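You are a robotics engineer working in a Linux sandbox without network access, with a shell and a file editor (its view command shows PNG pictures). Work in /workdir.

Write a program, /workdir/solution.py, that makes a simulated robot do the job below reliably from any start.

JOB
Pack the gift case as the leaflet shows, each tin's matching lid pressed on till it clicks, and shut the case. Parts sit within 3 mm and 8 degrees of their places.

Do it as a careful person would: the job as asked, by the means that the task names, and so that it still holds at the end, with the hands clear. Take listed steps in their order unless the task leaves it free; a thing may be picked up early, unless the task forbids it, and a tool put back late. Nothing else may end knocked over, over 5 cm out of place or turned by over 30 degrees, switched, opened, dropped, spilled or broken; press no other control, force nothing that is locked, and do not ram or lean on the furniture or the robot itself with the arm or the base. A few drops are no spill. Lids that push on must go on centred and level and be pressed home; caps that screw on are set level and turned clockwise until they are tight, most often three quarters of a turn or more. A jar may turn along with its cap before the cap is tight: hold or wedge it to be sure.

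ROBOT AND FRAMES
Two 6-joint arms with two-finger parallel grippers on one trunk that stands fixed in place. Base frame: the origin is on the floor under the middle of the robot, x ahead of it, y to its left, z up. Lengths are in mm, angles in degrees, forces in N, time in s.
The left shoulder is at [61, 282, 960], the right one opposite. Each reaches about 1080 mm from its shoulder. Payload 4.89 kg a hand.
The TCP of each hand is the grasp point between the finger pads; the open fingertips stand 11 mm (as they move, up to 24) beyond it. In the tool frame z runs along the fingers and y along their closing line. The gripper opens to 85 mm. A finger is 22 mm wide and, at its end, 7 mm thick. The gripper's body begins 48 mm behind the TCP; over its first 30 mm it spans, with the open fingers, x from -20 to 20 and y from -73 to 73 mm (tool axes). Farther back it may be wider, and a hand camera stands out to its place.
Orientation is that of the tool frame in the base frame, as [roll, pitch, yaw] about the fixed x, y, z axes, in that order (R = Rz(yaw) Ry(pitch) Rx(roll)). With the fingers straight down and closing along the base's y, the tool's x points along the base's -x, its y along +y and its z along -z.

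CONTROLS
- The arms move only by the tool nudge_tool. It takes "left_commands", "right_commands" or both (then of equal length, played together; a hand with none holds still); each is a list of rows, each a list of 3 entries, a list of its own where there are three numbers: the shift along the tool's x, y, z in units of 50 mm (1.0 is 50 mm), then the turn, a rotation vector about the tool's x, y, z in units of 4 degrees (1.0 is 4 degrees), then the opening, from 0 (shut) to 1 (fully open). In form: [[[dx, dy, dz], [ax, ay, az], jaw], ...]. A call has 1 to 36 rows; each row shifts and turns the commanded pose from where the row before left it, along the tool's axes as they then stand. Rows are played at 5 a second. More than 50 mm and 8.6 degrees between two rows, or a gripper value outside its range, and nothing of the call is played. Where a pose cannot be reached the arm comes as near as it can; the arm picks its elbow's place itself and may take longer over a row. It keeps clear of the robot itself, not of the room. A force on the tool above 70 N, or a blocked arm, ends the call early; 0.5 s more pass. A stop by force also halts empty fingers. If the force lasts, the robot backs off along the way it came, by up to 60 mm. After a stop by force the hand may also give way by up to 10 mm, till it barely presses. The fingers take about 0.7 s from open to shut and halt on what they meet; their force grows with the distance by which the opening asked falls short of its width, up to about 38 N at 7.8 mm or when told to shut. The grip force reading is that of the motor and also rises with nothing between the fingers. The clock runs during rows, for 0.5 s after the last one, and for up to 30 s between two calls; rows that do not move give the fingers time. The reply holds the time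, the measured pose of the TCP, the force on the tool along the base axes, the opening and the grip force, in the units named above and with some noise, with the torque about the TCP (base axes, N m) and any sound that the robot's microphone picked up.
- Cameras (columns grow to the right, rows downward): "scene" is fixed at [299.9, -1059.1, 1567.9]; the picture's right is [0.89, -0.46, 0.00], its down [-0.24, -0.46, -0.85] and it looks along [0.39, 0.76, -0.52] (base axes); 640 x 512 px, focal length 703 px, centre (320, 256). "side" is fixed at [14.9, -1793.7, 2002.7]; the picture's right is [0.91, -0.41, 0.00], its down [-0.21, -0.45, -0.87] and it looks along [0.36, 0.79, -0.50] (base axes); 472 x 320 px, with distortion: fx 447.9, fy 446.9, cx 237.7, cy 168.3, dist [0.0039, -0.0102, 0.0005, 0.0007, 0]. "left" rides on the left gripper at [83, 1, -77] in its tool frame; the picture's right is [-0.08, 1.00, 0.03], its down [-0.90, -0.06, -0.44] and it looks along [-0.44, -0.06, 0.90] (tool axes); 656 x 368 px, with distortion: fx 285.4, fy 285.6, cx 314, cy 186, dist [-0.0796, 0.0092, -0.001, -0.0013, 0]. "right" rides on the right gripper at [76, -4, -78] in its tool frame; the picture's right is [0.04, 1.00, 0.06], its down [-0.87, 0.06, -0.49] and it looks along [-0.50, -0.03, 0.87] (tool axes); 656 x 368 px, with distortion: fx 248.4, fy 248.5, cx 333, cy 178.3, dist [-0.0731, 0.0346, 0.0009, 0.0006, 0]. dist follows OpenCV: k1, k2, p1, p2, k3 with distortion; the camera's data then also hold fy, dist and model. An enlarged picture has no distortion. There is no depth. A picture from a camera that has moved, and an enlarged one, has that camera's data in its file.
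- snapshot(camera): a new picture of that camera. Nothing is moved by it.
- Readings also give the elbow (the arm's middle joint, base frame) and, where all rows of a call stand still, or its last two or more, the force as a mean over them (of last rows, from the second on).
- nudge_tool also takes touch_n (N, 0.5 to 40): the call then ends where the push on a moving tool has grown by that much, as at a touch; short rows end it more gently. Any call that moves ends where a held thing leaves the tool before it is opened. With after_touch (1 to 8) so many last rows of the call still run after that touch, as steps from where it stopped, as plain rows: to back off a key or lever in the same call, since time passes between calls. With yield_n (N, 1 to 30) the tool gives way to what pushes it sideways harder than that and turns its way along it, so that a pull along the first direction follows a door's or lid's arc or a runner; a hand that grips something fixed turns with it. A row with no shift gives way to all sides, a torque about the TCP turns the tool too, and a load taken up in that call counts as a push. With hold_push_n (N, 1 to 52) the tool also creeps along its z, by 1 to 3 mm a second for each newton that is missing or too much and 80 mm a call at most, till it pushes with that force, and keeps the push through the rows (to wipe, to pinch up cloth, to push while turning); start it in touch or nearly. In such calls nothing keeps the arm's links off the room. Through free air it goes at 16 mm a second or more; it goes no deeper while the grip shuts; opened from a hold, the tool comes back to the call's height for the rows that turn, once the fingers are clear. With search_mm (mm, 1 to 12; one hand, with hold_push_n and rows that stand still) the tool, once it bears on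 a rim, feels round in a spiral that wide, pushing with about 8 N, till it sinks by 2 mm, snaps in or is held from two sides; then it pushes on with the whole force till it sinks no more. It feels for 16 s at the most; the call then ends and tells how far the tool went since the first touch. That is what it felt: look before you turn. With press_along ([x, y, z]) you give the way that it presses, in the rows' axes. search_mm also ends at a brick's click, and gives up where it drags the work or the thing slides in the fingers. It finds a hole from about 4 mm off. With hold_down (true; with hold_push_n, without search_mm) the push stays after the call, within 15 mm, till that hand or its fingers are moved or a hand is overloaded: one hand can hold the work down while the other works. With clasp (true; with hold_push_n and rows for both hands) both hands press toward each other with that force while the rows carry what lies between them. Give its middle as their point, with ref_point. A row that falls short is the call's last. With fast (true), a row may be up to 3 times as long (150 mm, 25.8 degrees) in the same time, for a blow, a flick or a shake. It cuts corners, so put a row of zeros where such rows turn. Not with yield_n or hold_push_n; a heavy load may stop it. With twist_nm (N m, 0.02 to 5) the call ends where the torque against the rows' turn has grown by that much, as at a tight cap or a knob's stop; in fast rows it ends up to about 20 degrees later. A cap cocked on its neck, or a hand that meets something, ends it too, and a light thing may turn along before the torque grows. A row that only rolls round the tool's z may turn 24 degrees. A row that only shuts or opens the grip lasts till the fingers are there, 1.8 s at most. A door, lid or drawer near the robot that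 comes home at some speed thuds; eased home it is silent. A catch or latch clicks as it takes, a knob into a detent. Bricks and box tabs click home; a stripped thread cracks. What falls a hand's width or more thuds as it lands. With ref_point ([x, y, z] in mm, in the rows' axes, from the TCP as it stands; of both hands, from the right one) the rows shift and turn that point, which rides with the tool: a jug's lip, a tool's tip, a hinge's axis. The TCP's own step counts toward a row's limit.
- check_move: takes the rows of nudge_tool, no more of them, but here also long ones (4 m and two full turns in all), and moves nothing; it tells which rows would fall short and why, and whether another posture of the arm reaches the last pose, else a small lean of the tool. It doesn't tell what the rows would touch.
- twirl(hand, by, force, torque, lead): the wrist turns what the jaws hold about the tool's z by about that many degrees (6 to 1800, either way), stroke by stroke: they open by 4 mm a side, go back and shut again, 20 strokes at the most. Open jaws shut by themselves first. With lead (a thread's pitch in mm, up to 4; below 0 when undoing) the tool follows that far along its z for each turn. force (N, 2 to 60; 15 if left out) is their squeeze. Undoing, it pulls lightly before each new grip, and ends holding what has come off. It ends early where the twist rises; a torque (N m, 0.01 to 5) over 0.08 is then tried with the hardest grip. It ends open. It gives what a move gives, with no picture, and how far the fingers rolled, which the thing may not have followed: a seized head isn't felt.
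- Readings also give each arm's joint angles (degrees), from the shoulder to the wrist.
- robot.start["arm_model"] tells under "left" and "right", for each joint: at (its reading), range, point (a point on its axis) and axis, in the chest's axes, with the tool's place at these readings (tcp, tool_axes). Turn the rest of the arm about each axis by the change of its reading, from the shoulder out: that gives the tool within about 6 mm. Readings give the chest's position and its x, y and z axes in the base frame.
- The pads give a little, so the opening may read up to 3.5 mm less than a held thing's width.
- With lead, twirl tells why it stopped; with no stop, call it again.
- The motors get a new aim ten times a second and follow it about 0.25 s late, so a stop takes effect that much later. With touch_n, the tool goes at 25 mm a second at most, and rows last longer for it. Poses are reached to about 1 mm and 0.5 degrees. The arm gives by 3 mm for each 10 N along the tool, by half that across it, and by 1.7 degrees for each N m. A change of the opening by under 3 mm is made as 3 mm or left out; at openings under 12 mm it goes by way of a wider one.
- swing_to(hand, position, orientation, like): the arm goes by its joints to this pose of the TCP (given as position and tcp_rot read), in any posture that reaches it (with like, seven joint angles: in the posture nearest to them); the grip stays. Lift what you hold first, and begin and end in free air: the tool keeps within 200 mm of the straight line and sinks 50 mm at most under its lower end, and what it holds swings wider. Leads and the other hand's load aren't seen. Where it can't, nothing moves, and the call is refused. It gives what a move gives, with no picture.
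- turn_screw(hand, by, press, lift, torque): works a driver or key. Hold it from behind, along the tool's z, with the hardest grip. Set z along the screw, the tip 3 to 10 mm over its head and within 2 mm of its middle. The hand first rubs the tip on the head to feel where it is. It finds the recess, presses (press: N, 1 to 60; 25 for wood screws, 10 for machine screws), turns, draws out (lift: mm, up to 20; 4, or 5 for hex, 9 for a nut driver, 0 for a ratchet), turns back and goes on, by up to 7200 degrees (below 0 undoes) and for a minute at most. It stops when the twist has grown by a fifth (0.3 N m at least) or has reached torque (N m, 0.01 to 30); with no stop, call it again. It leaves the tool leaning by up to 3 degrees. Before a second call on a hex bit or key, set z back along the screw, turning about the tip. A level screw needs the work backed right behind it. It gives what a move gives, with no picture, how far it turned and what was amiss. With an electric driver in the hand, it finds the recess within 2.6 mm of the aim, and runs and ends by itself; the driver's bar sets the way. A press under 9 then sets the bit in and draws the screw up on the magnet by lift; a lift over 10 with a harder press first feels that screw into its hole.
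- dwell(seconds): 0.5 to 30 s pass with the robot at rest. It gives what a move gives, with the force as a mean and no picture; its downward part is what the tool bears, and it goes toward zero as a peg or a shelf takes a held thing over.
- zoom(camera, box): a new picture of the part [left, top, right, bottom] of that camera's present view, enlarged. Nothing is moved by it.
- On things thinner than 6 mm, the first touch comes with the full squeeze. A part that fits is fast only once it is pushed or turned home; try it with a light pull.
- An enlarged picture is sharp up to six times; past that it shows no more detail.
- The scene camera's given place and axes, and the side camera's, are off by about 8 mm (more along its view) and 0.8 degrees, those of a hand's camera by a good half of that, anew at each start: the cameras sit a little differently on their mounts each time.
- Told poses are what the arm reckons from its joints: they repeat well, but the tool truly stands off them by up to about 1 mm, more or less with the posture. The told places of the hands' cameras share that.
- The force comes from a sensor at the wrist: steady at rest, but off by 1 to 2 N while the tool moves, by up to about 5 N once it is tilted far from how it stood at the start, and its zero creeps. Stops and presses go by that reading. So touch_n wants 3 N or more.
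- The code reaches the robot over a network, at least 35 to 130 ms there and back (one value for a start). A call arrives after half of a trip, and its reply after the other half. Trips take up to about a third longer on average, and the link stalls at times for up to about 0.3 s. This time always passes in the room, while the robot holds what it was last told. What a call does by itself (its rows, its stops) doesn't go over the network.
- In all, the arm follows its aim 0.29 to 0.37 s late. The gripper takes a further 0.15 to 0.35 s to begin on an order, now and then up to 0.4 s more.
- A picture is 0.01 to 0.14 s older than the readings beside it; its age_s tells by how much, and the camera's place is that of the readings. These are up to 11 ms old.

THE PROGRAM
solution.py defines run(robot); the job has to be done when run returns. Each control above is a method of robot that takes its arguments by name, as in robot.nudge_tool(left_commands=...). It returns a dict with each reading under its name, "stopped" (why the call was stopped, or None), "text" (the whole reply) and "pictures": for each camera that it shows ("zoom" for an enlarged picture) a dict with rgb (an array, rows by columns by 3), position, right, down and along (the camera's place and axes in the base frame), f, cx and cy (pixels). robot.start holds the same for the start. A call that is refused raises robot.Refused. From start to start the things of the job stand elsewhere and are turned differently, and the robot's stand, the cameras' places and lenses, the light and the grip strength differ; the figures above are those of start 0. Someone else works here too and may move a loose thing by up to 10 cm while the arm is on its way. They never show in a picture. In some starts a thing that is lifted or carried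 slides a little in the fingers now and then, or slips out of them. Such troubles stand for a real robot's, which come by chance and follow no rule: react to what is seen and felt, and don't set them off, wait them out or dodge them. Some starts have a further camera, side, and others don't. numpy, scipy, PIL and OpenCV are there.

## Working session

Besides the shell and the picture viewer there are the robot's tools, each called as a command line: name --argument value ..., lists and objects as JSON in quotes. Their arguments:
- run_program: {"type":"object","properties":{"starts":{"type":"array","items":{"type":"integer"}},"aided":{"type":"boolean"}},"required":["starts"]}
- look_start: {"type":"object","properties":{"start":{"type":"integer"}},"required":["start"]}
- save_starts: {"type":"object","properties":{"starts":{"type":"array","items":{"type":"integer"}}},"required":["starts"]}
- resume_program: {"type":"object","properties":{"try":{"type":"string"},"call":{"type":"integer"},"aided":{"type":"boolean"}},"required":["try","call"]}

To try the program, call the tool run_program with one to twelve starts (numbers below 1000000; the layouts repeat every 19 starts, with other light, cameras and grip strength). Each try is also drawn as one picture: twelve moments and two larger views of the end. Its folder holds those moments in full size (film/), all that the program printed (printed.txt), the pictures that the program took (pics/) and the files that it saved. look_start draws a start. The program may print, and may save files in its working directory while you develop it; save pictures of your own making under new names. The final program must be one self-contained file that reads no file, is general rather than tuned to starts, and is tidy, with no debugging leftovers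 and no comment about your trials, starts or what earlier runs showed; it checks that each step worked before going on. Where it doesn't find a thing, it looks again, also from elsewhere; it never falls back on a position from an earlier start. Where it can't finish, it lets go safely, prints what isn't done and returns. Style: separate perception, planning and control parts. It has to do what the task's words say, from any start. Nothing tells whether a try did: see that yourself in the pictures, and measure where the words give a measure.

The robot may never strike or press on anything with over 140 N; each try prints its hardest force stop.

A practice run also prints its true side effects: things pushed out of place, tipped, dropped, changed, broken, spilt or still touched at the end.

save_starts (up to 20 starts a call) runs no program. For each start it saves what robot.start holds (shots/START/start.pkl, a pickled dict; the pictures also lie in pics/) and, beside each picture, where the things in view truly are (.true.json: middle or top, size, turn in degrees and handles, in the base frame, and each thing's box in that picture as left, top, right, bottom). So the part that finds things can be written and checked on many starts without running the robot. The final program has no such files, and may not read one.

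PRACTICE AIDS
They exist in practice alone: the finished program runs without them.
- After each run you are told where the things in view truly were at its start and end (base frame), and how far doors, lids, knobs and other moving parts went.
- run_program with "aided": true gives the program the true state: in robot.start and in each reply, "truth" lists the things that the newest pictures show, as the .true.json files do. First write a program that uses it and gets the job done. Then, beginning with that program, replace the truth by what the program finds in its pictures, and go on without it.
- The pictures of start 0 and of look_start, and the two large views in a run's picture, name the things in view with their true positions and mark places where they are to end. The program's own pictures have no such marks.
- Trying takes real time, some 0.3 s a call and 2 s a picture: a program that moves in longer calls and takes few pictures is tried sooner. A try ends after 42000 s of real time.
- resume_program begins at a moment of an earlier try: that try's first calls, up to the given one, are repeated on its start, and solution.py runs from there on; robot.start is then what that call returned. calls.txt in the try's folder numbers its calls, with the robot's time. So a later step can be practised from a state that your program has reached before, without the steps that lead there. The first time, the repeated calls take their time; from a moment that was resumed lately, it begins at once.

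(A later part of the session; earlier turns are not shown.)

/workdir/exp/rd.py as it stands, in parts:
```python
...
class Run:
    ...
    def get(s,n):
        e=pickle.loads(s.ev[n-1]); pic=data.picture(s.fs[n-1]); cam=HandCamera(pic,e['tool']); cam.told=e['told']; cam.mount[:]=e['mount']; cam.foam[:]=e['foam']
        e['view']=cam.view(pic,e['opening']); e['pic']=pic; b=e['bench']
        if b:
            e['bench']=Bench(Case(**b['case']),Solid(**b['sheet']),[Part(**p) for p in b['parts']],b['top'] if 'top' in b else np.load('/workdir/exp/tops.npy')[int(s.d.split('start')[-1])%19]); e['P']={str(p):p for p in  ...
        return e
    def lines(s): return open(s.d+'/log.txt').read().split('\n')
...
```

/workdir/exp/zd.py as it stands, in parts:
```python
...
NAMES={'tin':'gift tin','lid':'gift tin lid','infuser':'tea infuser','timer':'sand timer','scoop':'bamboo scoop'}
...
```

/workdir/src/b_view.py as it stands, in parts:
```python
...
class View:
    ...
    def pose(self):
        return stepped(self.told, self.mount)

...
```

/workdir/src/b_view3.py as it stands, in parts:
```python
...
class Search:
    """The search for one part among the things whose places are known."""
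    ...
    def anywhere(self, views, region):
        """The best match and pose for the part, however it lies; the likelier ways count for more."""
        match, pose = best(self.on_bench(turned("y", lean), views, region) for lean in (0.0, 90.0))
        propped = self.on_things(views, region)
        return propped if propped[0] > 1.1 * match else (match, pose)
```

```bash
cd /workdir && sed -n '286,289p' runs/018_start22/calls.txt | cut -c1-250; cd exp; python - <<'E'
from rd import *
r=Run('018_start22')
for n in (106,107): print([(t['name'][-3:],[int(x) for x in t['centre']]) for t in r.get(n)['truth'] if t['centre'][1]>100 and t['centre'][0]>780 or 'tin'==t['name'][-3:]])
print([(str(p)[:9],p.pose[:3,3].round().astype(int).tolist() if p.pose is not None else None) for p in r.get(107)['bench'].parts if p.kind in('timer','infuser','tin')])
E
```

```text
286 1070.0 s nudge_tool
287 1078.7 s nudge_tool
288 1081.7 s nudge_tool
289 1081.8 s snapshot
[('ase', [794, 146, 748]), ('tin', [756, 476, 757]), ('tin', [827, 480, 757]), ('tin', [675, 436, 757]), ('tin', [800, 213, 763]), ('tin', [787, 148, 763]), ('ser', [890, 359, 756]), ('mer', [812, 316, 746]), ('lid', [948, 115, 846])]
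[('ase', [794, 143, 748]), ('tin', [756, 476, 757]), ('tin', [827, 480, 757]), ('tin', [837, 69, 799]), ('tin', [800, 210, 763]), ('tin', [787, 145, 763]), ('ser', [890, 359, 756]), ('mer', [835, 272, 746]), ('lid', [948, 111, 846])]
[('white tin', [786, 148, 763]), ('blue tin', [800, 214, 763]), ('yellow ti', [675, 437, 757]), ('red tin', [828, 480, 757]), ('green tin', [757, 477, 757]), ('wooden ti', None), ('steel inf', [890, 360, 756])]
```

```bash
cd /workdir/exp && export OMP_NUM_THREADS=1 OPENBLAS_NUM_THREADS=1 && cat > t27.py <<'E'
"""first wide search of each FIND, against the truth"""
from zd import *
def finds(pats):
    for d in sorted(sum((glob.glob('/workdir/runs/'+p) for p in pats),[])):
        r=Run(os.path.basename(d)); L=r.lines(); seen=set()
        for i,l in enumerate(L):
            m=re.match(r'\d+/(\d+) FIND (\w+ \w+)',l)
            if not m or int(m[1])+2>len(r.ev): continue
            n=int(m[1])+2; e=pickle.loads(r.ev[n-1]); name=m[2]; kind=name.split()[1]
            known=[p['pose'][:3,3] for p in e['bench']['parts'] if p['kind']==kind and p['pose'] is not None]
            ts=[t for t in e['truth'] or [] if t['name']==NAMES[kind] and all(np.linalg.norm(t['centre']-k)>12 for k in known)]
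            if len(ts)==1 and not e['box'] and (key:=(name,*np.round(np.array(ts[0]['centre'])/8))) not in seen:
                seen.add(key); e=r.get(n); yield '%s:%d'%(d.split('start')[-1],n),e['P'][name],e['bench'],[r.get(n-1)['view'],e['view']],ts[0]
if __name__=='__main__':
    for k,p,b,vs,t in finds(sys.argv[1:]):
        t0=time.time(); m,pose=Search(p,b).anywhere(vs,b.region); d=np.linalg.norm(pose[:3,3]-t['centre']) if pose is not None else 999
        print(k,p.colour[0]+p.kind,t['tilt'],'%.2f'%m,'MISS %.0f'%d if d>4 else '','%.0fs'%(time.time()-t0),end=' | ',flush=True)
E
(python t27.py 018_start20 018_start21 018_start24 > /tmp/a.txt &); python t27.py 018_start22 018_start23; echo; cat /tmp/a.txt
```

```text
22:10 sinfuser 0 0.53 MISS 215 21s | 22:16 sinfuser 91 0.49  21s | 22:22 sinfuser 180 0.51 MISS 177 22s | 22:50 wtimer 0 0.44  7s | 22:66 wtimer 90 0.24 MISS 401 6s | 22:88 wlid 0 0.69  49s | 22:94 wlid 180 0.54  49s | 22:109 ytin 0 0.51  8s | 22:130 wlid 180 0.57  47s | 22:148 wlid 0 0.72  48s | 22:181 wtimer 90 0.29 MISS 138 12s | 22:191 wtimer 90 0.31 MISS 150 10s | 22:207 wtimer 90 0.31 MISS 162 10s | 22:213 wtimer 90 0.30 MISS 195 10s | 22:261 wtimer 90 0.27 MISS 194 8s | 23:16 sinfuser 0 0.55  16s | 23:22 sinfuser 90 0.49  15s | 23:56 wtimer 0 0.40  18s | 23:80 wtimer 90 0.37  18s | 23:108 wlid 0 0.74  36s | 23:114 wlid 180 0.73  37s | 23:147 wlid 180 0.54  24s | 23:156 wlid 180 0.54  24s | 23:168 wlid 180 0.67  32s | 
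Still running in the background as job /tmp/bash_jobs.1000/85ee5431554e (pid 5914).
```

```bash
cd /workdir && ls && wc -l src/* && pgrep -af python
```

```text
build.sh
exp
mont.py
pics
runs
shots
solution.py
src
start0
tr.py
view
  303 src/a_base.py
  209 src/b_view.py
  151 src/b_view2.py
  224 src/b_view3.py
   59 src/b_view4.py
   84 src/b_view5.py
  118 src/c_plan.py
  203 src/c_plan2.py
  116 src/c_plan3.py
  134 src/d_control.py
  418 src/e_job.py
 2019 total
```

```bash
cd /workdir && cat src/a_base.py src/e_job.py
```

```text
"""Pack the five-teas gift case as its leaflet shows, and shut it.

The file has five parts: shared geometry, perception, planning, control and
the job itself. Lengths are in mm, angles in degrees, frames are 4x4 matrices.
"""
import itertools
from collections import Counter
from contextlib import contextmanager
from dataclasses import dataclass, replace

import cv2
import numpy as np
from scipy.spatial.transform import Rotation

# =============================================================================
# Geometry and the product's proportions
# =============================================================================

UP = np.array([0.0, 0.0, 1.0])
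FINGERS_DOWN = np.diag([-1.0, 1.0, -1.0])
OVERTURN = np.diag([-1.0, 1.0, -1.0, 1.0])
FLIPS = (np.eye(4), OVERTURN)
ROUTE_MARGIN = 20.0
WORK_SPACE = ((420.0, 1200.0), (-850.0, 850.0), (690.0, 850.0))
BENCH_SIZE = np.array([698.0, 1197.0])
TROLLEY_SIZE = np.array([780.0, 900.0, 400.0])

# Nominal sizes; the true ones are these times one scale, which is measured.
# The case's frame lies in the middle of the insert's top, y toward the hinge.
CASE_SIZE = np.array([214.0, 194.0, 28.0])
COVER_DEPTH = 32.0
COVER_OPEN = 110.0
POCKETS = [(x, y) for y in (58.0, -8.0) for x in (-66.0, 0.0, 66.0)]
POCKET_RADIUS = 23.75
POCKET_DEPTH = 22.0
TIMER_POCKET = (72.0, -66.0)
TIMER_POCKET_RADIUS = 12.75
SLOT = (-30.0, -66.0)
SLOT_SIZE = (123.0, 35.0)
SLOT_DEPTH = 9.0
PART_SIZE = {"tin": (46.0, 46.0, 46.0), "lid": (51.2, 51.2, 12.0), "infuser": (46.0, 46.0, 44.0),
             "timer": (24.0, 24.0, 50.0), "scoop": (120.0, 32.0, 18.0)}
LID_PLATE = 2.0
LID_PLAY = 1.5
COLOURS = ("white", "blue", "yellow", "red", "green")


def unit(vector):
    return vector / np.maximum(np.linalg.norm(vector, axis=-1, keepdims=True), 1e-9)


def wrap(angle):
    return (angle + 180.0) % 360.0 - 180.0


def heading_of(vector):
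    return np.degrees(np.arctan2(vector[..., 1], vector[..., 0]))


def angle_between(a, b):
    return np.degrees(np.arccos(np.clip(np.sum(unit(a) * unit(b), axis=-1), -1.0, 1.0)))


def turned(axes, angles):
    return Rotation.from_euler(axes, angles, degrees=True).as_matrix()


def frame(origin, rotation=np.eye(3)):
    origin = np.asarray(origin, float)
    result = np.zeros(np.broadcast_shapes(origin.shape[:-1], rotation.shape[:-2]) + (4, 4))
    result[..., :3, :3], result[..., :3, 3], result[..., 3, 3] = rotation, origin, 1.0
    return result


def carry(pose, points):
    """Points given in a frame (or in each of many frames), in the base frame."""
    moved = np.asarray(points, float) @ np.swapaxes(pose[..., :3, :3], -1, -2)
    return moved + (pose[..., None, :3, 3] if np.ndim(points) > 1 else pose[..., :3, 3])


def apart(a, b):
    return np.linalg.norm(a[:3, 3] - b[:3, 3])


def shifted(pose, shift):
    return frame(pose[..., :3, 3] + shift, pose[..., :3, :3])


def stepped(pose, step):
    """A frame after a shift along, and a turn about, its own axes."""
    return pose @ frame(step[:3], Rotation.from_rotvec(step[3:6], degrees=True).as_matrix())


def tool_rotation(yaw, tilt, slope=0.0):
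    """The tool's axes. Tilt is about the closing line; the fingers lean toward the heading yaw."""
    return turned("ZXY", np.stack(np.broadcast_arrays(yaw, slope, -tilt), -1)) @ FINGERS_DOWN


def tool_angles(pose):
    """Yaw, tilt and slope of a tool frame."""
    angles = Rotation.from_matrix(pose[..., :3, :3] @ FINGERS_DOWN).as_euler("ZXY", degrees=True)
    return angles[..., 0], -angles[..., 2], angles[..., 1]


def fingertip(opening):
    """How far the fingertips stand beyond the TCP; they swing on 57 mm links."""
    return 24.3 - 57.15 * (1.0 - np.sqrt(1.0 - (opening / 114.3 - 0.1) ** 2))


@dataclass
class Solid:
    """A box, or a cylinder along its z, centred in its frame."""
    pose: np.ndarray
    size: np.ndarray
    is_round: bool = False

    def distance(self, points):
        local = (points - self.pose[:3, 3]) @ self.pose[:3, :3]
        excess = np.abs(local) - np.asarray(self.size) / 2
        if self.is_round:
            excess = excess[..., 1:]
            excess[..., 0] = np.hypot(local[..., 0], local[..., 1]) - self.size[0] / 2
        return np.linalg.norm(np.maximum(excess, 0.0), axis=-1) + np.minimum(excess.max(-1), 0.0)

    def passage(self, points, rays):
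        """How far along the rays from the points they enter and leave this solid."""
        half = np.asarray(self.size) / 2
        start = (points - self.pose[:3, 3]) @ self.pose[:3, :3]
        ray = rays @ self.pose[:3, :3] + 1e-9
        bounds = np.sort([(-half - start) / ray, (half - start) / ray], axis=0)
        enter, leave = bounds[0].max(-1), bounds[1].min(-1)
        if self.is_round:
            span = np.sum(ray[..., :2] ** 2, -1)
            middle = -np.sum(start[..., :2] * ray[..., :2], -1) / span
            outside = (np.sum(start[..., :2] ** 2, -1) - half[0] ** 2) / span
            chord = np.sqrt(np.maximum(middle ** 2 - outside, 0.0))
            enter, leave = np.maximum(enter, middle - chord), np.minimum(leave, middle + chord)
        return enter, leave

    def hides(self, points, eye):
        """Which of the points have this solid between them and the eye."""
        enter, leave = self.passage(points, eye - points)
        return np.maximum(enter, 0.005) < np.minimum(leave, 1.0)

    def height_over(self, points):
        """How high this solid reaches straight above each point."""
        enter, leave = self.passage(points, UP)
        return np.where(enter < leave, leave, 0.0)


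@dataclass(eq=False)
class Part:
    """One loose part. Its frame is in its middle, z up as it is to be packed."""
    kind: str
    colour: str
    scale: float
    pocket: tuple = None
    pose: np.ndarray = None
    packed: bool = False

    def __str__(self):
        return f"{self.colour} {self.kind}"

    @property
    def size(self):
        return np.array(PART_SIZE[self.kind]) * self.scale

    @property
    def is_round(self):
        return self.kind != "scoop"

    def solid(self):
        return Solid(self.pose, self.size, self.is_round)

    def half_height(self, rotation):
        """How far the part reaches below its middle when it is turned so."""
        upward = np.abs(rotation[..., 2, :3])
        if self.is_round:
            level = np.hypot(upward[..., 0], upward[..., 1])
            return (level * self.size[0] + upward[..., 2] * self.size[2]) / 2
        return upward @ self.size / 2


@dataclass
class Case:
    """The gift case; its hinged lid is called the cover here."""
    pose: np.ndarray
    scale: float
    cover_angle: float = COVER_OPEN

    @property
    def top(self):
        return self.pose[2, 3]

    @property
    def table(self):
        return self.top - CASE_SIZE[2] * self.scale

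    def at(self, x, y, z):
        """The frame at a nominal place of the case."""
        return self.pose @ frame(np.array([x, y, z]) * self.scale)

    def seat(self, part):
        """The frame that a part has once it is packed."""
        half = PART_SIZE[part.kind][2] / 2
        if part.kind == "lid":
            return self.at(*part.pocket, PART_SIZE["tin"][2] - POCKET_DEPTH + LID_PLATE - half)
        return self.at(*part.pocket, half - (POCKET_DEPTH if part.is_round else SLOT_DEPTH))

    def seats(self, part):
        """Whether a part is where it belongs."""
        seat = self.seat(part)
        askew = 0.0 if part.is_round else abs(90.0 - angle_between(part.pose[:3, 0], seat[:3, 1]))
        return apart(part.pose, seat) < 3.0 and max(askew, angle_between(part.pose[:3, 2], UP)) < 6.0

    def hinge(self, angle):
        """The cover's frame: on the hinge, with the case's axes when it is shut."""
        return self.at(0.0, CASE_SIZE[1] / 2, 0.0) @ frame([0, 0, 0], turned("x", -angle))

    def body(self):
        return Solid(self.at(0.0, 0.0, -CASE_SIZE[2] / 2), CASE_SIZE * self.scale)

    def height_over(self, points):
        """How high the insert, with its hollows, reaches above points of the bench."""
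        local = carry(np.linalg.inv(self.pose), points)[..., :2] / self.scale
        depth = SLOT_DEPTH * np.all(np.abs(local - SLOT) < np.array(SLOT_SIZE) / 2, axis=-1)
        for pocket, radius in zip([TIMER_POCKET, *POCKETS], [TIMER_POCKET_RADIUS] + [POCKET_RADIUS] * len(POCKETS)):
            depth += POCKET_DEPTH * (np.linalg.norm(local - pocket, axis=-1) < radius)
        return self.body().height_over(points) - depth * self.scale

    def cover(self):
        size = np.array([*CASE_SIZE[:2], COVER_DEPTH]) * self.scale
        return Solid(self.hinge(self.cover_angle) @ frame(size * [0.0, -0.5, 0.5]), size)

    def walls(self):
        """The cover's sides; its top is a clear window."""
        cover = self.cover()
        return [Solid(cover.pose @ frame(cover.size * axis * side), cover.size * (1.0 - 0.98 * axis))
                for axis in np.eye(3)[:2] for side in (-0.49, 0.49)]


def slab(height):
    """All that lies under a height."""
    return Solid(frame([0.0, 0.0, height - 500.0]), np.array([6000.0, 6000.0, 1000.0]))


@dataclass
class Bench:
    """What is known of the bench and the things on it. top is a frame in the middle of its top."""
    case: Case
    sheet: Solid
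    parts: list
    top: np.ndarray

    @property
    def region(self):
        corners = carry(self.top, rectangle(BENCH_SIZE, 0.0)[:, 0])[:, :2]
        return np.column_stack([corners.min(0) - 20.0, corners.max(0) + 20.0])

    def inset(self, points):
        """How far points lie inside the edge of the top."""
        return np.min(BENCH_SIZE / 2 - np.abs(carry(np.linalg.inv(self.top), points)[..., :2]), axis=-1)

    @property
    def skyline(self):
        """The height that no part stands above; one that is lost may lie on top of those in the case."""
        packed = self.case.table + 54.0 * self.case.scale
        tops = [packed + part.size[2] if part.pose is None else part.pose[2, 3] + part.half_height(part.pose)
                for part in self.parts]
        return max(packed, *tops)

    def move_case(self, pose):
        self.case.pose = pose
        for part in self.parts:
            if part.packed:
                part.pose = self.case.seat(part)

    def floors(self):
        return [slab(self.case.table), self.case.body()]

    def uprights(self):
        """The tall things: the cover, the leaflet, and the trolley that stands at the bench's right end."""
        trolley = Solid(self.top @ frame([0.0, -(BENCH_SIZE[1] + TROLLEY_SIZE[1]) / 2, 0.0]), TROLLEY_SIZE)
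        return [self.case.cover(), self.sheet, trolley]

    def surroundings(self):
        """What an arm in free air keeps its margin from."""
        return [slab(self.skyline + 6.0 - ROUTE_MARGIN), *self.uprights()]

    def others(self, part, with_mate=False):
        """The other parts; the mate is the one that shares the part's pocket."""
        return [other.solid() for other in self.parts if other is not part and other.pose is not None
                and (with_mate or not other.packed or other.pocket != part.pocket)]

    def screens(self, part):
        """What may hide a part from sight."""
        return [self.case.body(), *self.case.walls(), self.sheet, *self.others(part)]

    def lift(self, part, pose):
        """How far a part has to rise from the pose to be carried."""
        return max(30.0, self.skyline + 9.0 - pose[2, 3] + part.half_height(pose))


# =============================================================================
# The job
# =============================================================================

SIDES = {"left": 1.0, "right": -1.0}
HIGH = 1080.0
PARKING = (450.0, 480.0, 0.0)
# Places to look from, as x, y on the arm's own side, and tilt.
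OVERVIEW = [(540.0, 450.0, 0.0), (790.0, 450.0, 0.0), (790.0, 150.0, 0.0), (540.0, 150.0, 0.0)]
OUTLOOK = [(720.0, 480.0, 25.0), (720.0, 260.0, 25.0), (720.0, 40.0, 25.0)]
FAR_LOOK, CLOSE_LOOK = 320.0, 215.0
AJAR = 20.0
PUSHES = (22.0, 36.0, 52.0)
DRAG_PUSH, TIPPING_PUSH = 5.0, 7.0
MOST_STEPS, MOST_TRIES = 16, 3


@contextmanager
def noting(subject):
    """Tell of trouble and go on."""
    try:
        yield
    except Trouble as trouble:
        print(f"{subject}: {trouble}.")


def high_pose(side, x, y, tilt):
    return frame([x, y * SIDES[side], HIGH], tool_rotation(0.0, tilt))


class Job:
    """Both arms at the bench."""

    def __init__(self, robot):
        self.arms = {side: Arm(robot, side) for side in SIDES}
        self.models = {side: arm.model for side, arm in self.arms.items()}
        self.bench = None
        self.steps = Counter()
        self.is_shut = False

    # Moving and looking

    def rise(self, arm):
        way = plan_rise(arm.model, self.bench, arm.pose, arm.balls(), arm.load)
        if way[2] > 4.0:
            arm.move(shifted(arm.pose, way))

    def travel(self, arm, pose):
        if apart(arm.pose, pose) < 3.0 and np.abs(arm.pose - pose)[:3, :3].max() < 0.03:
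            return
        way = [pose]
        if self.bench:
            self.rise(arm)
            way = route(arm.model, arm.pose, pose, arm.balls(), self.bench.surroundings())
        if not way:
            raise Trouble("the arm has no free way")
        arm.move(*way)

    def park(self, arm):
        self.travel(arm, high_pose(arm.side, *PARKING))

    def go(self, arm, pose, opening):
        """Take one empty hand to a pose, with the other out of its way."""
        for other in self.arms.values():
            if other is not arm:
                self.park(other)
        arm.set_opening(opening)
        self.travel(arm, pose)

    def pictures_from(self, arm, places):
        pictures = []
        for place in places:
            self.go(arm, high_pose(arm.side, *place), FULL_OPENING)
            pictures.append(arm.picture())
        return pictures

    def views_from(self, places):
        return [arm.camera.view(picture, arm.opening)
                for arm in self.arms.values() for picture in self.pictures_from(arm, places)]

    def views_of(self, point, part=None):
        """Two views of a point by the nearer arm; if a part is thought to be there, close ones that show its ends."""
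        for arm in sorted(self.arms.values(), key=lambda arm: np.linalg.norm(point - arm.model.base)):
            distance, lean = (CLOSE_LOOK, 20.0) if part else (FAR_LOOK, -5.0)
            headings = heading_of(point - arm.model.base) + np.array([-45.0, 45.0])
            if part and abs(part.pose[2, 2]) < 0.5:
                headings = heading_of(part.pose[:3, 2]) + np.array([0.0, 180.0])
            views = []
            for heading in headings:
                pose = plan_look(arm.model, self.bench, point, distance, heading, lean)
                if pose is not None:
                    self.go(arm, pose, FULL_OPENING)
                    views.append(arm.look_closely(point, part.size.max() / 2 + 35.0) if part else arm.look())
            if views:
                return views
        return []

    def views_of_case(self):
        return self.views_of(self.bench.case.pose[:3, 3]) or self.views_from(OVERVIEW)

    # Finding things

    def survey(self):
        """Find the case, read the leaflet and find the parts, which are listed in the leaflet's order of steps."""
        for arm in self.arms.values():
            arm.move(frame([*arm.pose[:2, 3], HIGH], FINGERS_DOWN))
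        case, views = self.measure_case()
        match, reading = read_leaflet(views, case.table)
        if match < 0.6:
            views += self.views_from(OUTLOOK)
            match, reading = read_leaflet(views, case.table)
        if match < 0.3:
            raise Trouble("the leaflet could not be read")
        pockets, sheet = reading
        parts = [Part(kind, colour, case.scale, pockets[colour]) for kind in ("tin", "lid") for colour in COLOURS]
        parts += [Part("scoop", "wooden", case.scale, SLOT), Part("timer", "wooden", case.scale, TIMER_POCKET),
                  Part("infuser", "steel", case.scale, pockets["steel"])]
        bench = self.bench = Bench(case, sheet, parts, find_top(case, views))
        for part in sorted(parts, key=lambda part: (part.colour == "white", part.colour not in INKS)):
            match, pose = Search(part, bench).on_bench(np.eye(3), views, bench.region)
            if match > FOUND:
                part.pose = pose if pose[2, 2] > 0.0 else pose @ OVERTURN
        for part in parts:
            if part.pose is None:
                self.find(part, views)

    def measure_case(self):
        """Find the case, and with it how the cameras sit and see. Returns the case and the views."""
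        pictures = {arm: [] for arm in self.arms.values()}
        for places in (OVERVIEW, OUTLOOK):
            views = {}
            for arm in pictures:
                pictures[arm] += self.pictures_from(arm, places)
                arm.camera.find_pads(pictures[arm], arm.opening)
                views[arm] = [arm.camera.view(picture, arm.opening) for picture in pictures[arm]]
            all_views = sum(views.values(), [])
            case = find_case(all_views)
            if calibrate(case, [arm.camera for arm in views], all_views) > 0.6:
                case.cover_angle = cover_angle(case, all_views)
                for arm in views:
                    arm.camera.find_foam(case, views[arm])
                return case, all_views
        raise Trouble("the case was not found")

    def find(self, part, views=None):
        """Look for a part where it last was, then all over; every find is checked from close by."""
        last, part.pose = part.pose, None
        looks = [lambda: self.views_of(last[:3, 3])] * (last is not None)
        looks += [lambda: views or self.views_from(OVERVIEW), lambda: self.views_from(OUTLOOK),
                  lambda: self.views_of(self.bench.case.at(0.0, 0.75 * CASE_SIZE[1], 0.0)[:3, 3])]
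        search, finds = Search(part, self.bench), []
        for look, enough in zip(looks, np.linspace(CERTAIN, FOUND, len(looks))):
            wide = look()
            for _ in range(2 * bool(wide)):
                match, pose = search.anywhere(wide)
                if match < 0.5 * FOUND:
                    break
                finds.append(self.inspect(search, pose))
                if best(finds)[0] > CERTAIN:
                    break
            if best(finds)[0] > enough:
                part.pose = best(finds)[1]
                return

    def inspect(self, search, guess):
        """The match and the pose of a sought part from close views of a guess."""
        part = search.part
        part.pose = guess
        try:
            views = self.views_of(guess[:3, 3], part)
        finally:
            part.pose = None
        match, pose = search.anywhere(views, guess[:2, 3:] + [-20.0, 20.0]) if views else best([])
        search.ruled_out.append(guess)
        return match, pose if pose is None else right_way_up(part, pose, views, search.solids)

    def check_part(self, arm, part, spread=RESTING):
        """See that a part is where it is thought to be, unless it is hidden, and note just where."""
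        view, screens = arm.look(), self.bench.screens(part)
        if view.sees(carry(part.pose, part_hull(part)), screens).mean() > 0.25:
            match, pose = fit_part(part, part.pose, [view], screens, spread)
            if match < PRESENT:
                raise Trouble("it is not where it should be")
            part.pose = pose

    def check_case(self, views, solids=(), reach=0.0, turn=0.0):
        """See that the case is where it is thought to be, or within reach and turn of that, and note just where."""
        match, pose = refit_case(self.bench, views, solids)
        if match < 0.5 and reach:
            match, pose = best([(match, pose), refit_case(self.bench, views, solids, reach, turn)])
        if match < 0.35:
            raise Trouble("the case is not where it should be")
        self.bench.move_case(pose)

    def review(self):
        """Look over the case; what no longer sits in it is to be packed again."""
        bench = self.bench
        views = self.views_of_case()
        self.check_case(views, reach=130.0, turn=40.0)
        uppermost = {part.pocket: part for part in bench.parts if part.packed}
        for part in uppermost.values():
            match, part.pose = fit_part(part, part.pose, views, bench.screens(part), RESTING)
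            if match < PRESENT or not bench.case.seats(part):
                self.find(part)
                part.packed = part.pose is not None and bench.case.seats(part)

    # Handling things

    def take(self, part, plan):
        arm, pick = self.arms[plan.side], plan.pick
        grasp = np.linalg.inv(part.pose) @ pick.tool
        self.go(arm, pick.hover, pick.opening)
        self.check_part(arm, part)
        tool = part.pose @ grasp
        arm.settle(shifted(tool, pick.way), 1.5)
        arm.feel(tool)
        self.check_part(arm, part, UNMOVED)
        if apart(arm.pose, tool) > 3.5:
            raise Trouble("the fingers did not come down round it")
        held = np.linalg.inv(plan.hold)
        held[::2, 3] = (np.linalg.inv(arm.pose) @ part.pose)[::2, 3]
        arm.grip(part, np.linalg.inv(held))
        return arm

    def bring(self, arm, goal):
        """Carry the load to just under a pose in free air."""
        hover = shifted(arm.pose, plan_rise(arm.model, self.bench, arm.pose, arm.balls(), arm.load))
        poses = plan_carry(arm.model, self.bench, arm.load, arm.balls(), arm.pose, hover, goal)
        if poses is None:
            raise Trouble("the arm has no free way")
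        arm.move(*poses)

    def fit_in(self, arm):
        """Carry the load over its seat, line it up by sight, lower it until it rests and let go."""
        bench, part = self.bench, arm.load
        depth = {"lid": 10.0, "scoop": SLOT_DEPTH}.get(part.kind, POCKET_DEPTH) * part.scale
        misses = 0
        for _ in range(5):
            raised = shifted(bench.case.seat(part), 3.0 * UP)
            place = access(arm.model, bench, part, alike(part, raised), arm.hold)
            if not place or misses == 2:
                break
            self.bring(arm, place.hover)
            turn, view = np.linalg.inv(raised) @ place.tool @ np.linalg.inv(arm.hold), arm.look()
            match, hold = measure_hold(part, arm.pose, arm.hold, view)
            if match < PRESENT:
                raise Trouble("it hangs askew in the fingers")
            arm.hold = hold
            self.check_case([view], [Solid(arm.pose @ np.linalg.inv(hold), part.size + 3.0, part.is_round)])
            tool = bench.case.seat(part) @ turn @ hold
            if np.linalg.norm((tool - arm.pose)[:2, 3]) > 4.0 or angle_between(tool[:3, 2], arm.pose[:3, 2]) > 4.0:
                continue
            if arm.insert(tool, depth):
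                arm.release()
                part.pose = shifted(bench.case.seat(part), UP * LID_PLAY * (part.kind == "lid"))
                arm.move(shifted(arm.pose, place.way))
                return self.check_part(arm, part)
            arm.move(shifted(arm.pose, UP * (tool[2, 3] + depth + CARRY_GAP - arm.pose[2, 3])))
            misses += 1
        raise Trouble("it does not go into its place")

    def let_down(self, arm):
        """Lower the load until it rests and let go. A lid on its edge is first tipped toward its open side."""
        part = arm.load
        pose = arm.pose @ np.linalg.inv(arm.hold)
        arm.feel(shifted(arm.pose, UP * (self.bench.case.table + part.half_height(pose) - pose[2, 3] - 6.0)), 3.0)
        if part.kind == "lid" and abs(pose[2, 2]) < 0.5:
            arm.push_down(TIPPING_PUSH, -TIPPING * pose[:3, 2] * [1.0, 1.0, 0.0])
        arm.release()
        self.rise(arm)

    def withdraw(self):
        """After a mishap: set down what is held and take the hands up into free air."""
        for arm in self.arms.values():
            with noting("Carrying aside"):
                place = arm.load and plan_rest(arm.model, self.bench, arm.load, arm.hold)
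                if place:
                    self.bring(arm, place.hover)
            with noting("Letting go"):
                if arm.load:
                    self.let_down(arm)
            with noting("Backing out"):
                self.rise(arm)

    def touch(self, stroke):
        """Set shut fingertips on the stroke's first point. Returns the arm."""
        if not stroke:
            raise DeadEnd("no hand can get at it")
        arm = self.arms[stroke.side]
        self.go(arm, stroke.tools[0], 0.0)
        if not (arm.feel(shifted(stroke.tools[1], 4.0 * UP)) or arm.feel(shifted(stroke.tools[1], -6.0 * UP), 2.0)):
            raise Trouble("the fingers did not meet it")
        return arm

    def press(self, point, height, solids, sound):
        """Come down on a point from a height and press ever harder until the sound is heard."""
        present = {side: arm.pose for side, arm in self.arms.items()}
        stroke = plan_touch(self.models, self.bench, point, [UP * height, np.zeros(3)], solids, present)
        arm = self.touch(stroke)
        is_down = apart(arm.pose, stroke.tools[1]) < 7.0
        for force in PUSHES:
            if is_down and not self.heard(sound):
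                arm.push_down(force)
        arm.move(stroke.tools[0])
        if not (is_down and self.heard(sound)):
            raise Trouble("it does not click home")

    def listen(self):
        for arm in self.arms.values():
            arm.sounds = ""

    def heard(self, sound):
        return any(sound in arm.sounds for arm in self.arms.values())

    def drag(self, part):
        """Draw a part that no grip can get at into the open with a fingertip."""
        stroke = plan_drag(self.models, self.bench, part, {side: arm.pose for side, arm in self.arms.items()})
        arm = self.touch(stroke)
        shift = (stroke.tools[2] - stroke.tools[1])[:3, 3]
        arm.push_down(DRAG_PUSH, shift)
        part.pose = shifted(part.pose, shift)
        self.rise(arm)
        self.find(part)

    # The steps of the job

    def advance(self, part):
        """Take a part one step on: to a better spot on the bench, to its seat, or home if it is a lid."""
        bench = self.bench
        if part.pose is None:
            self.find(part)
        if part.pose is None:
            raise DeadEnd("it is not to be found")
        if bench.case.seats(part):
            if part.kind == "lid":
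                top = carry(part.pose, UP * part.size[2] / 2)
                self.press(top, 25.0, [*bench.uprights(), *bench.others(part)], "snap")
            part.packed = True
            return
        packing = plan_packing(self.models, bench, part)
        plan = packing or plan_relay(self.models, bench, part)
        if not plan:
            return self.drag(part)
        self.listen()
        arm = self.take(part, plan)
        if packing:
            return self.fit_in(arm)
        self.bring(arm, plan.place.hover)
        self.let_down(arm)
        self.check_part(arm, part)

    def pack(self, part):
        """Work on a part until it is packed or there is no getting on. After a mishap it is looked for anew."""
        while not part.packed and self.steps[part] < MOST_STEPS:
            self.steps[part] += 1
            try:
                self.advance(part)
            except Trouble as trouble:
                print(f"The {part}: {trouble}.")
                self.withdraw()
                if isinstance(trouble, DeadEnd):
                    return
                with noting(f"Looking for the {part}"):
                    self.find(part)
                    self.review()

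    def lead_cover(self):
        """Lead the cover down by its upper edge."""
        stroke = plan_shutting(self.models, self.bench)
        if not stroke:
            raise Trouble("it is out of reach")
        arm = self.arms[stroke.side]
        self.go(arm, stroke.tools[0], FULL_OPENING)
        if arm.feel(stroke.tools[1]):
            arm.move(stroke.tools[0])
            raise Trouble("the fingers met something on their way")
        arm.play(list(stroke.tools[2:]))

    def shut(self):
        """Bring the cover down, press it until its catch takes, and see that it stays down."""
        case = self.bench.case
        self.listen()
        with noting("The cover"):
            if case.cover_angle > AJAR:
                self.lead_cover()
            self.press(case.at(0.0, 24.0 - CASE_SIZE[1] / 2, COVER_DEPTH)[:3, 3], 70.0, [self.bench.sheet], "click")
        case.cover_angle = cover_angle(case, self.views_of_case())
        self.is_shut = case.cover_angle < 3.0 and self.heard("click")

    def do(self):
        self.survey()
        parts = self.bench.parts
        for _ in range(MOST_TRIES):
            for part in parts:
                if part.kind != "lid" or any(tin.packed and tin.pocket == part.pocket for tin in parts):
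                    self.pack(part)
            self.review()
            if all(part.packed for part in parts):
                break
        for _ in range(MOST_TRIES):
            if all(part.packed for part in parts) and not self.is_shut:
                self.shut()

    def undone(self):
        parts = [f"the {part} is not packed" for part in self.bench.parts if not part.packed] if self.bench else ["nothing is packed"]
        return parts + ["the case is not shut"] * (not self.is_shut)


def run(robot):
    job = Job(robot)
    with noting("The job"):
        job.do()
    if job.bench:
        job.withdraw()
    for arm in job.arms.values():
        with noting("Parking"):
            job.park(arm)
    print("Not done: " + "; ".join(job.undone()) + "." if job.undone() else "The case is packed and shut.")
```

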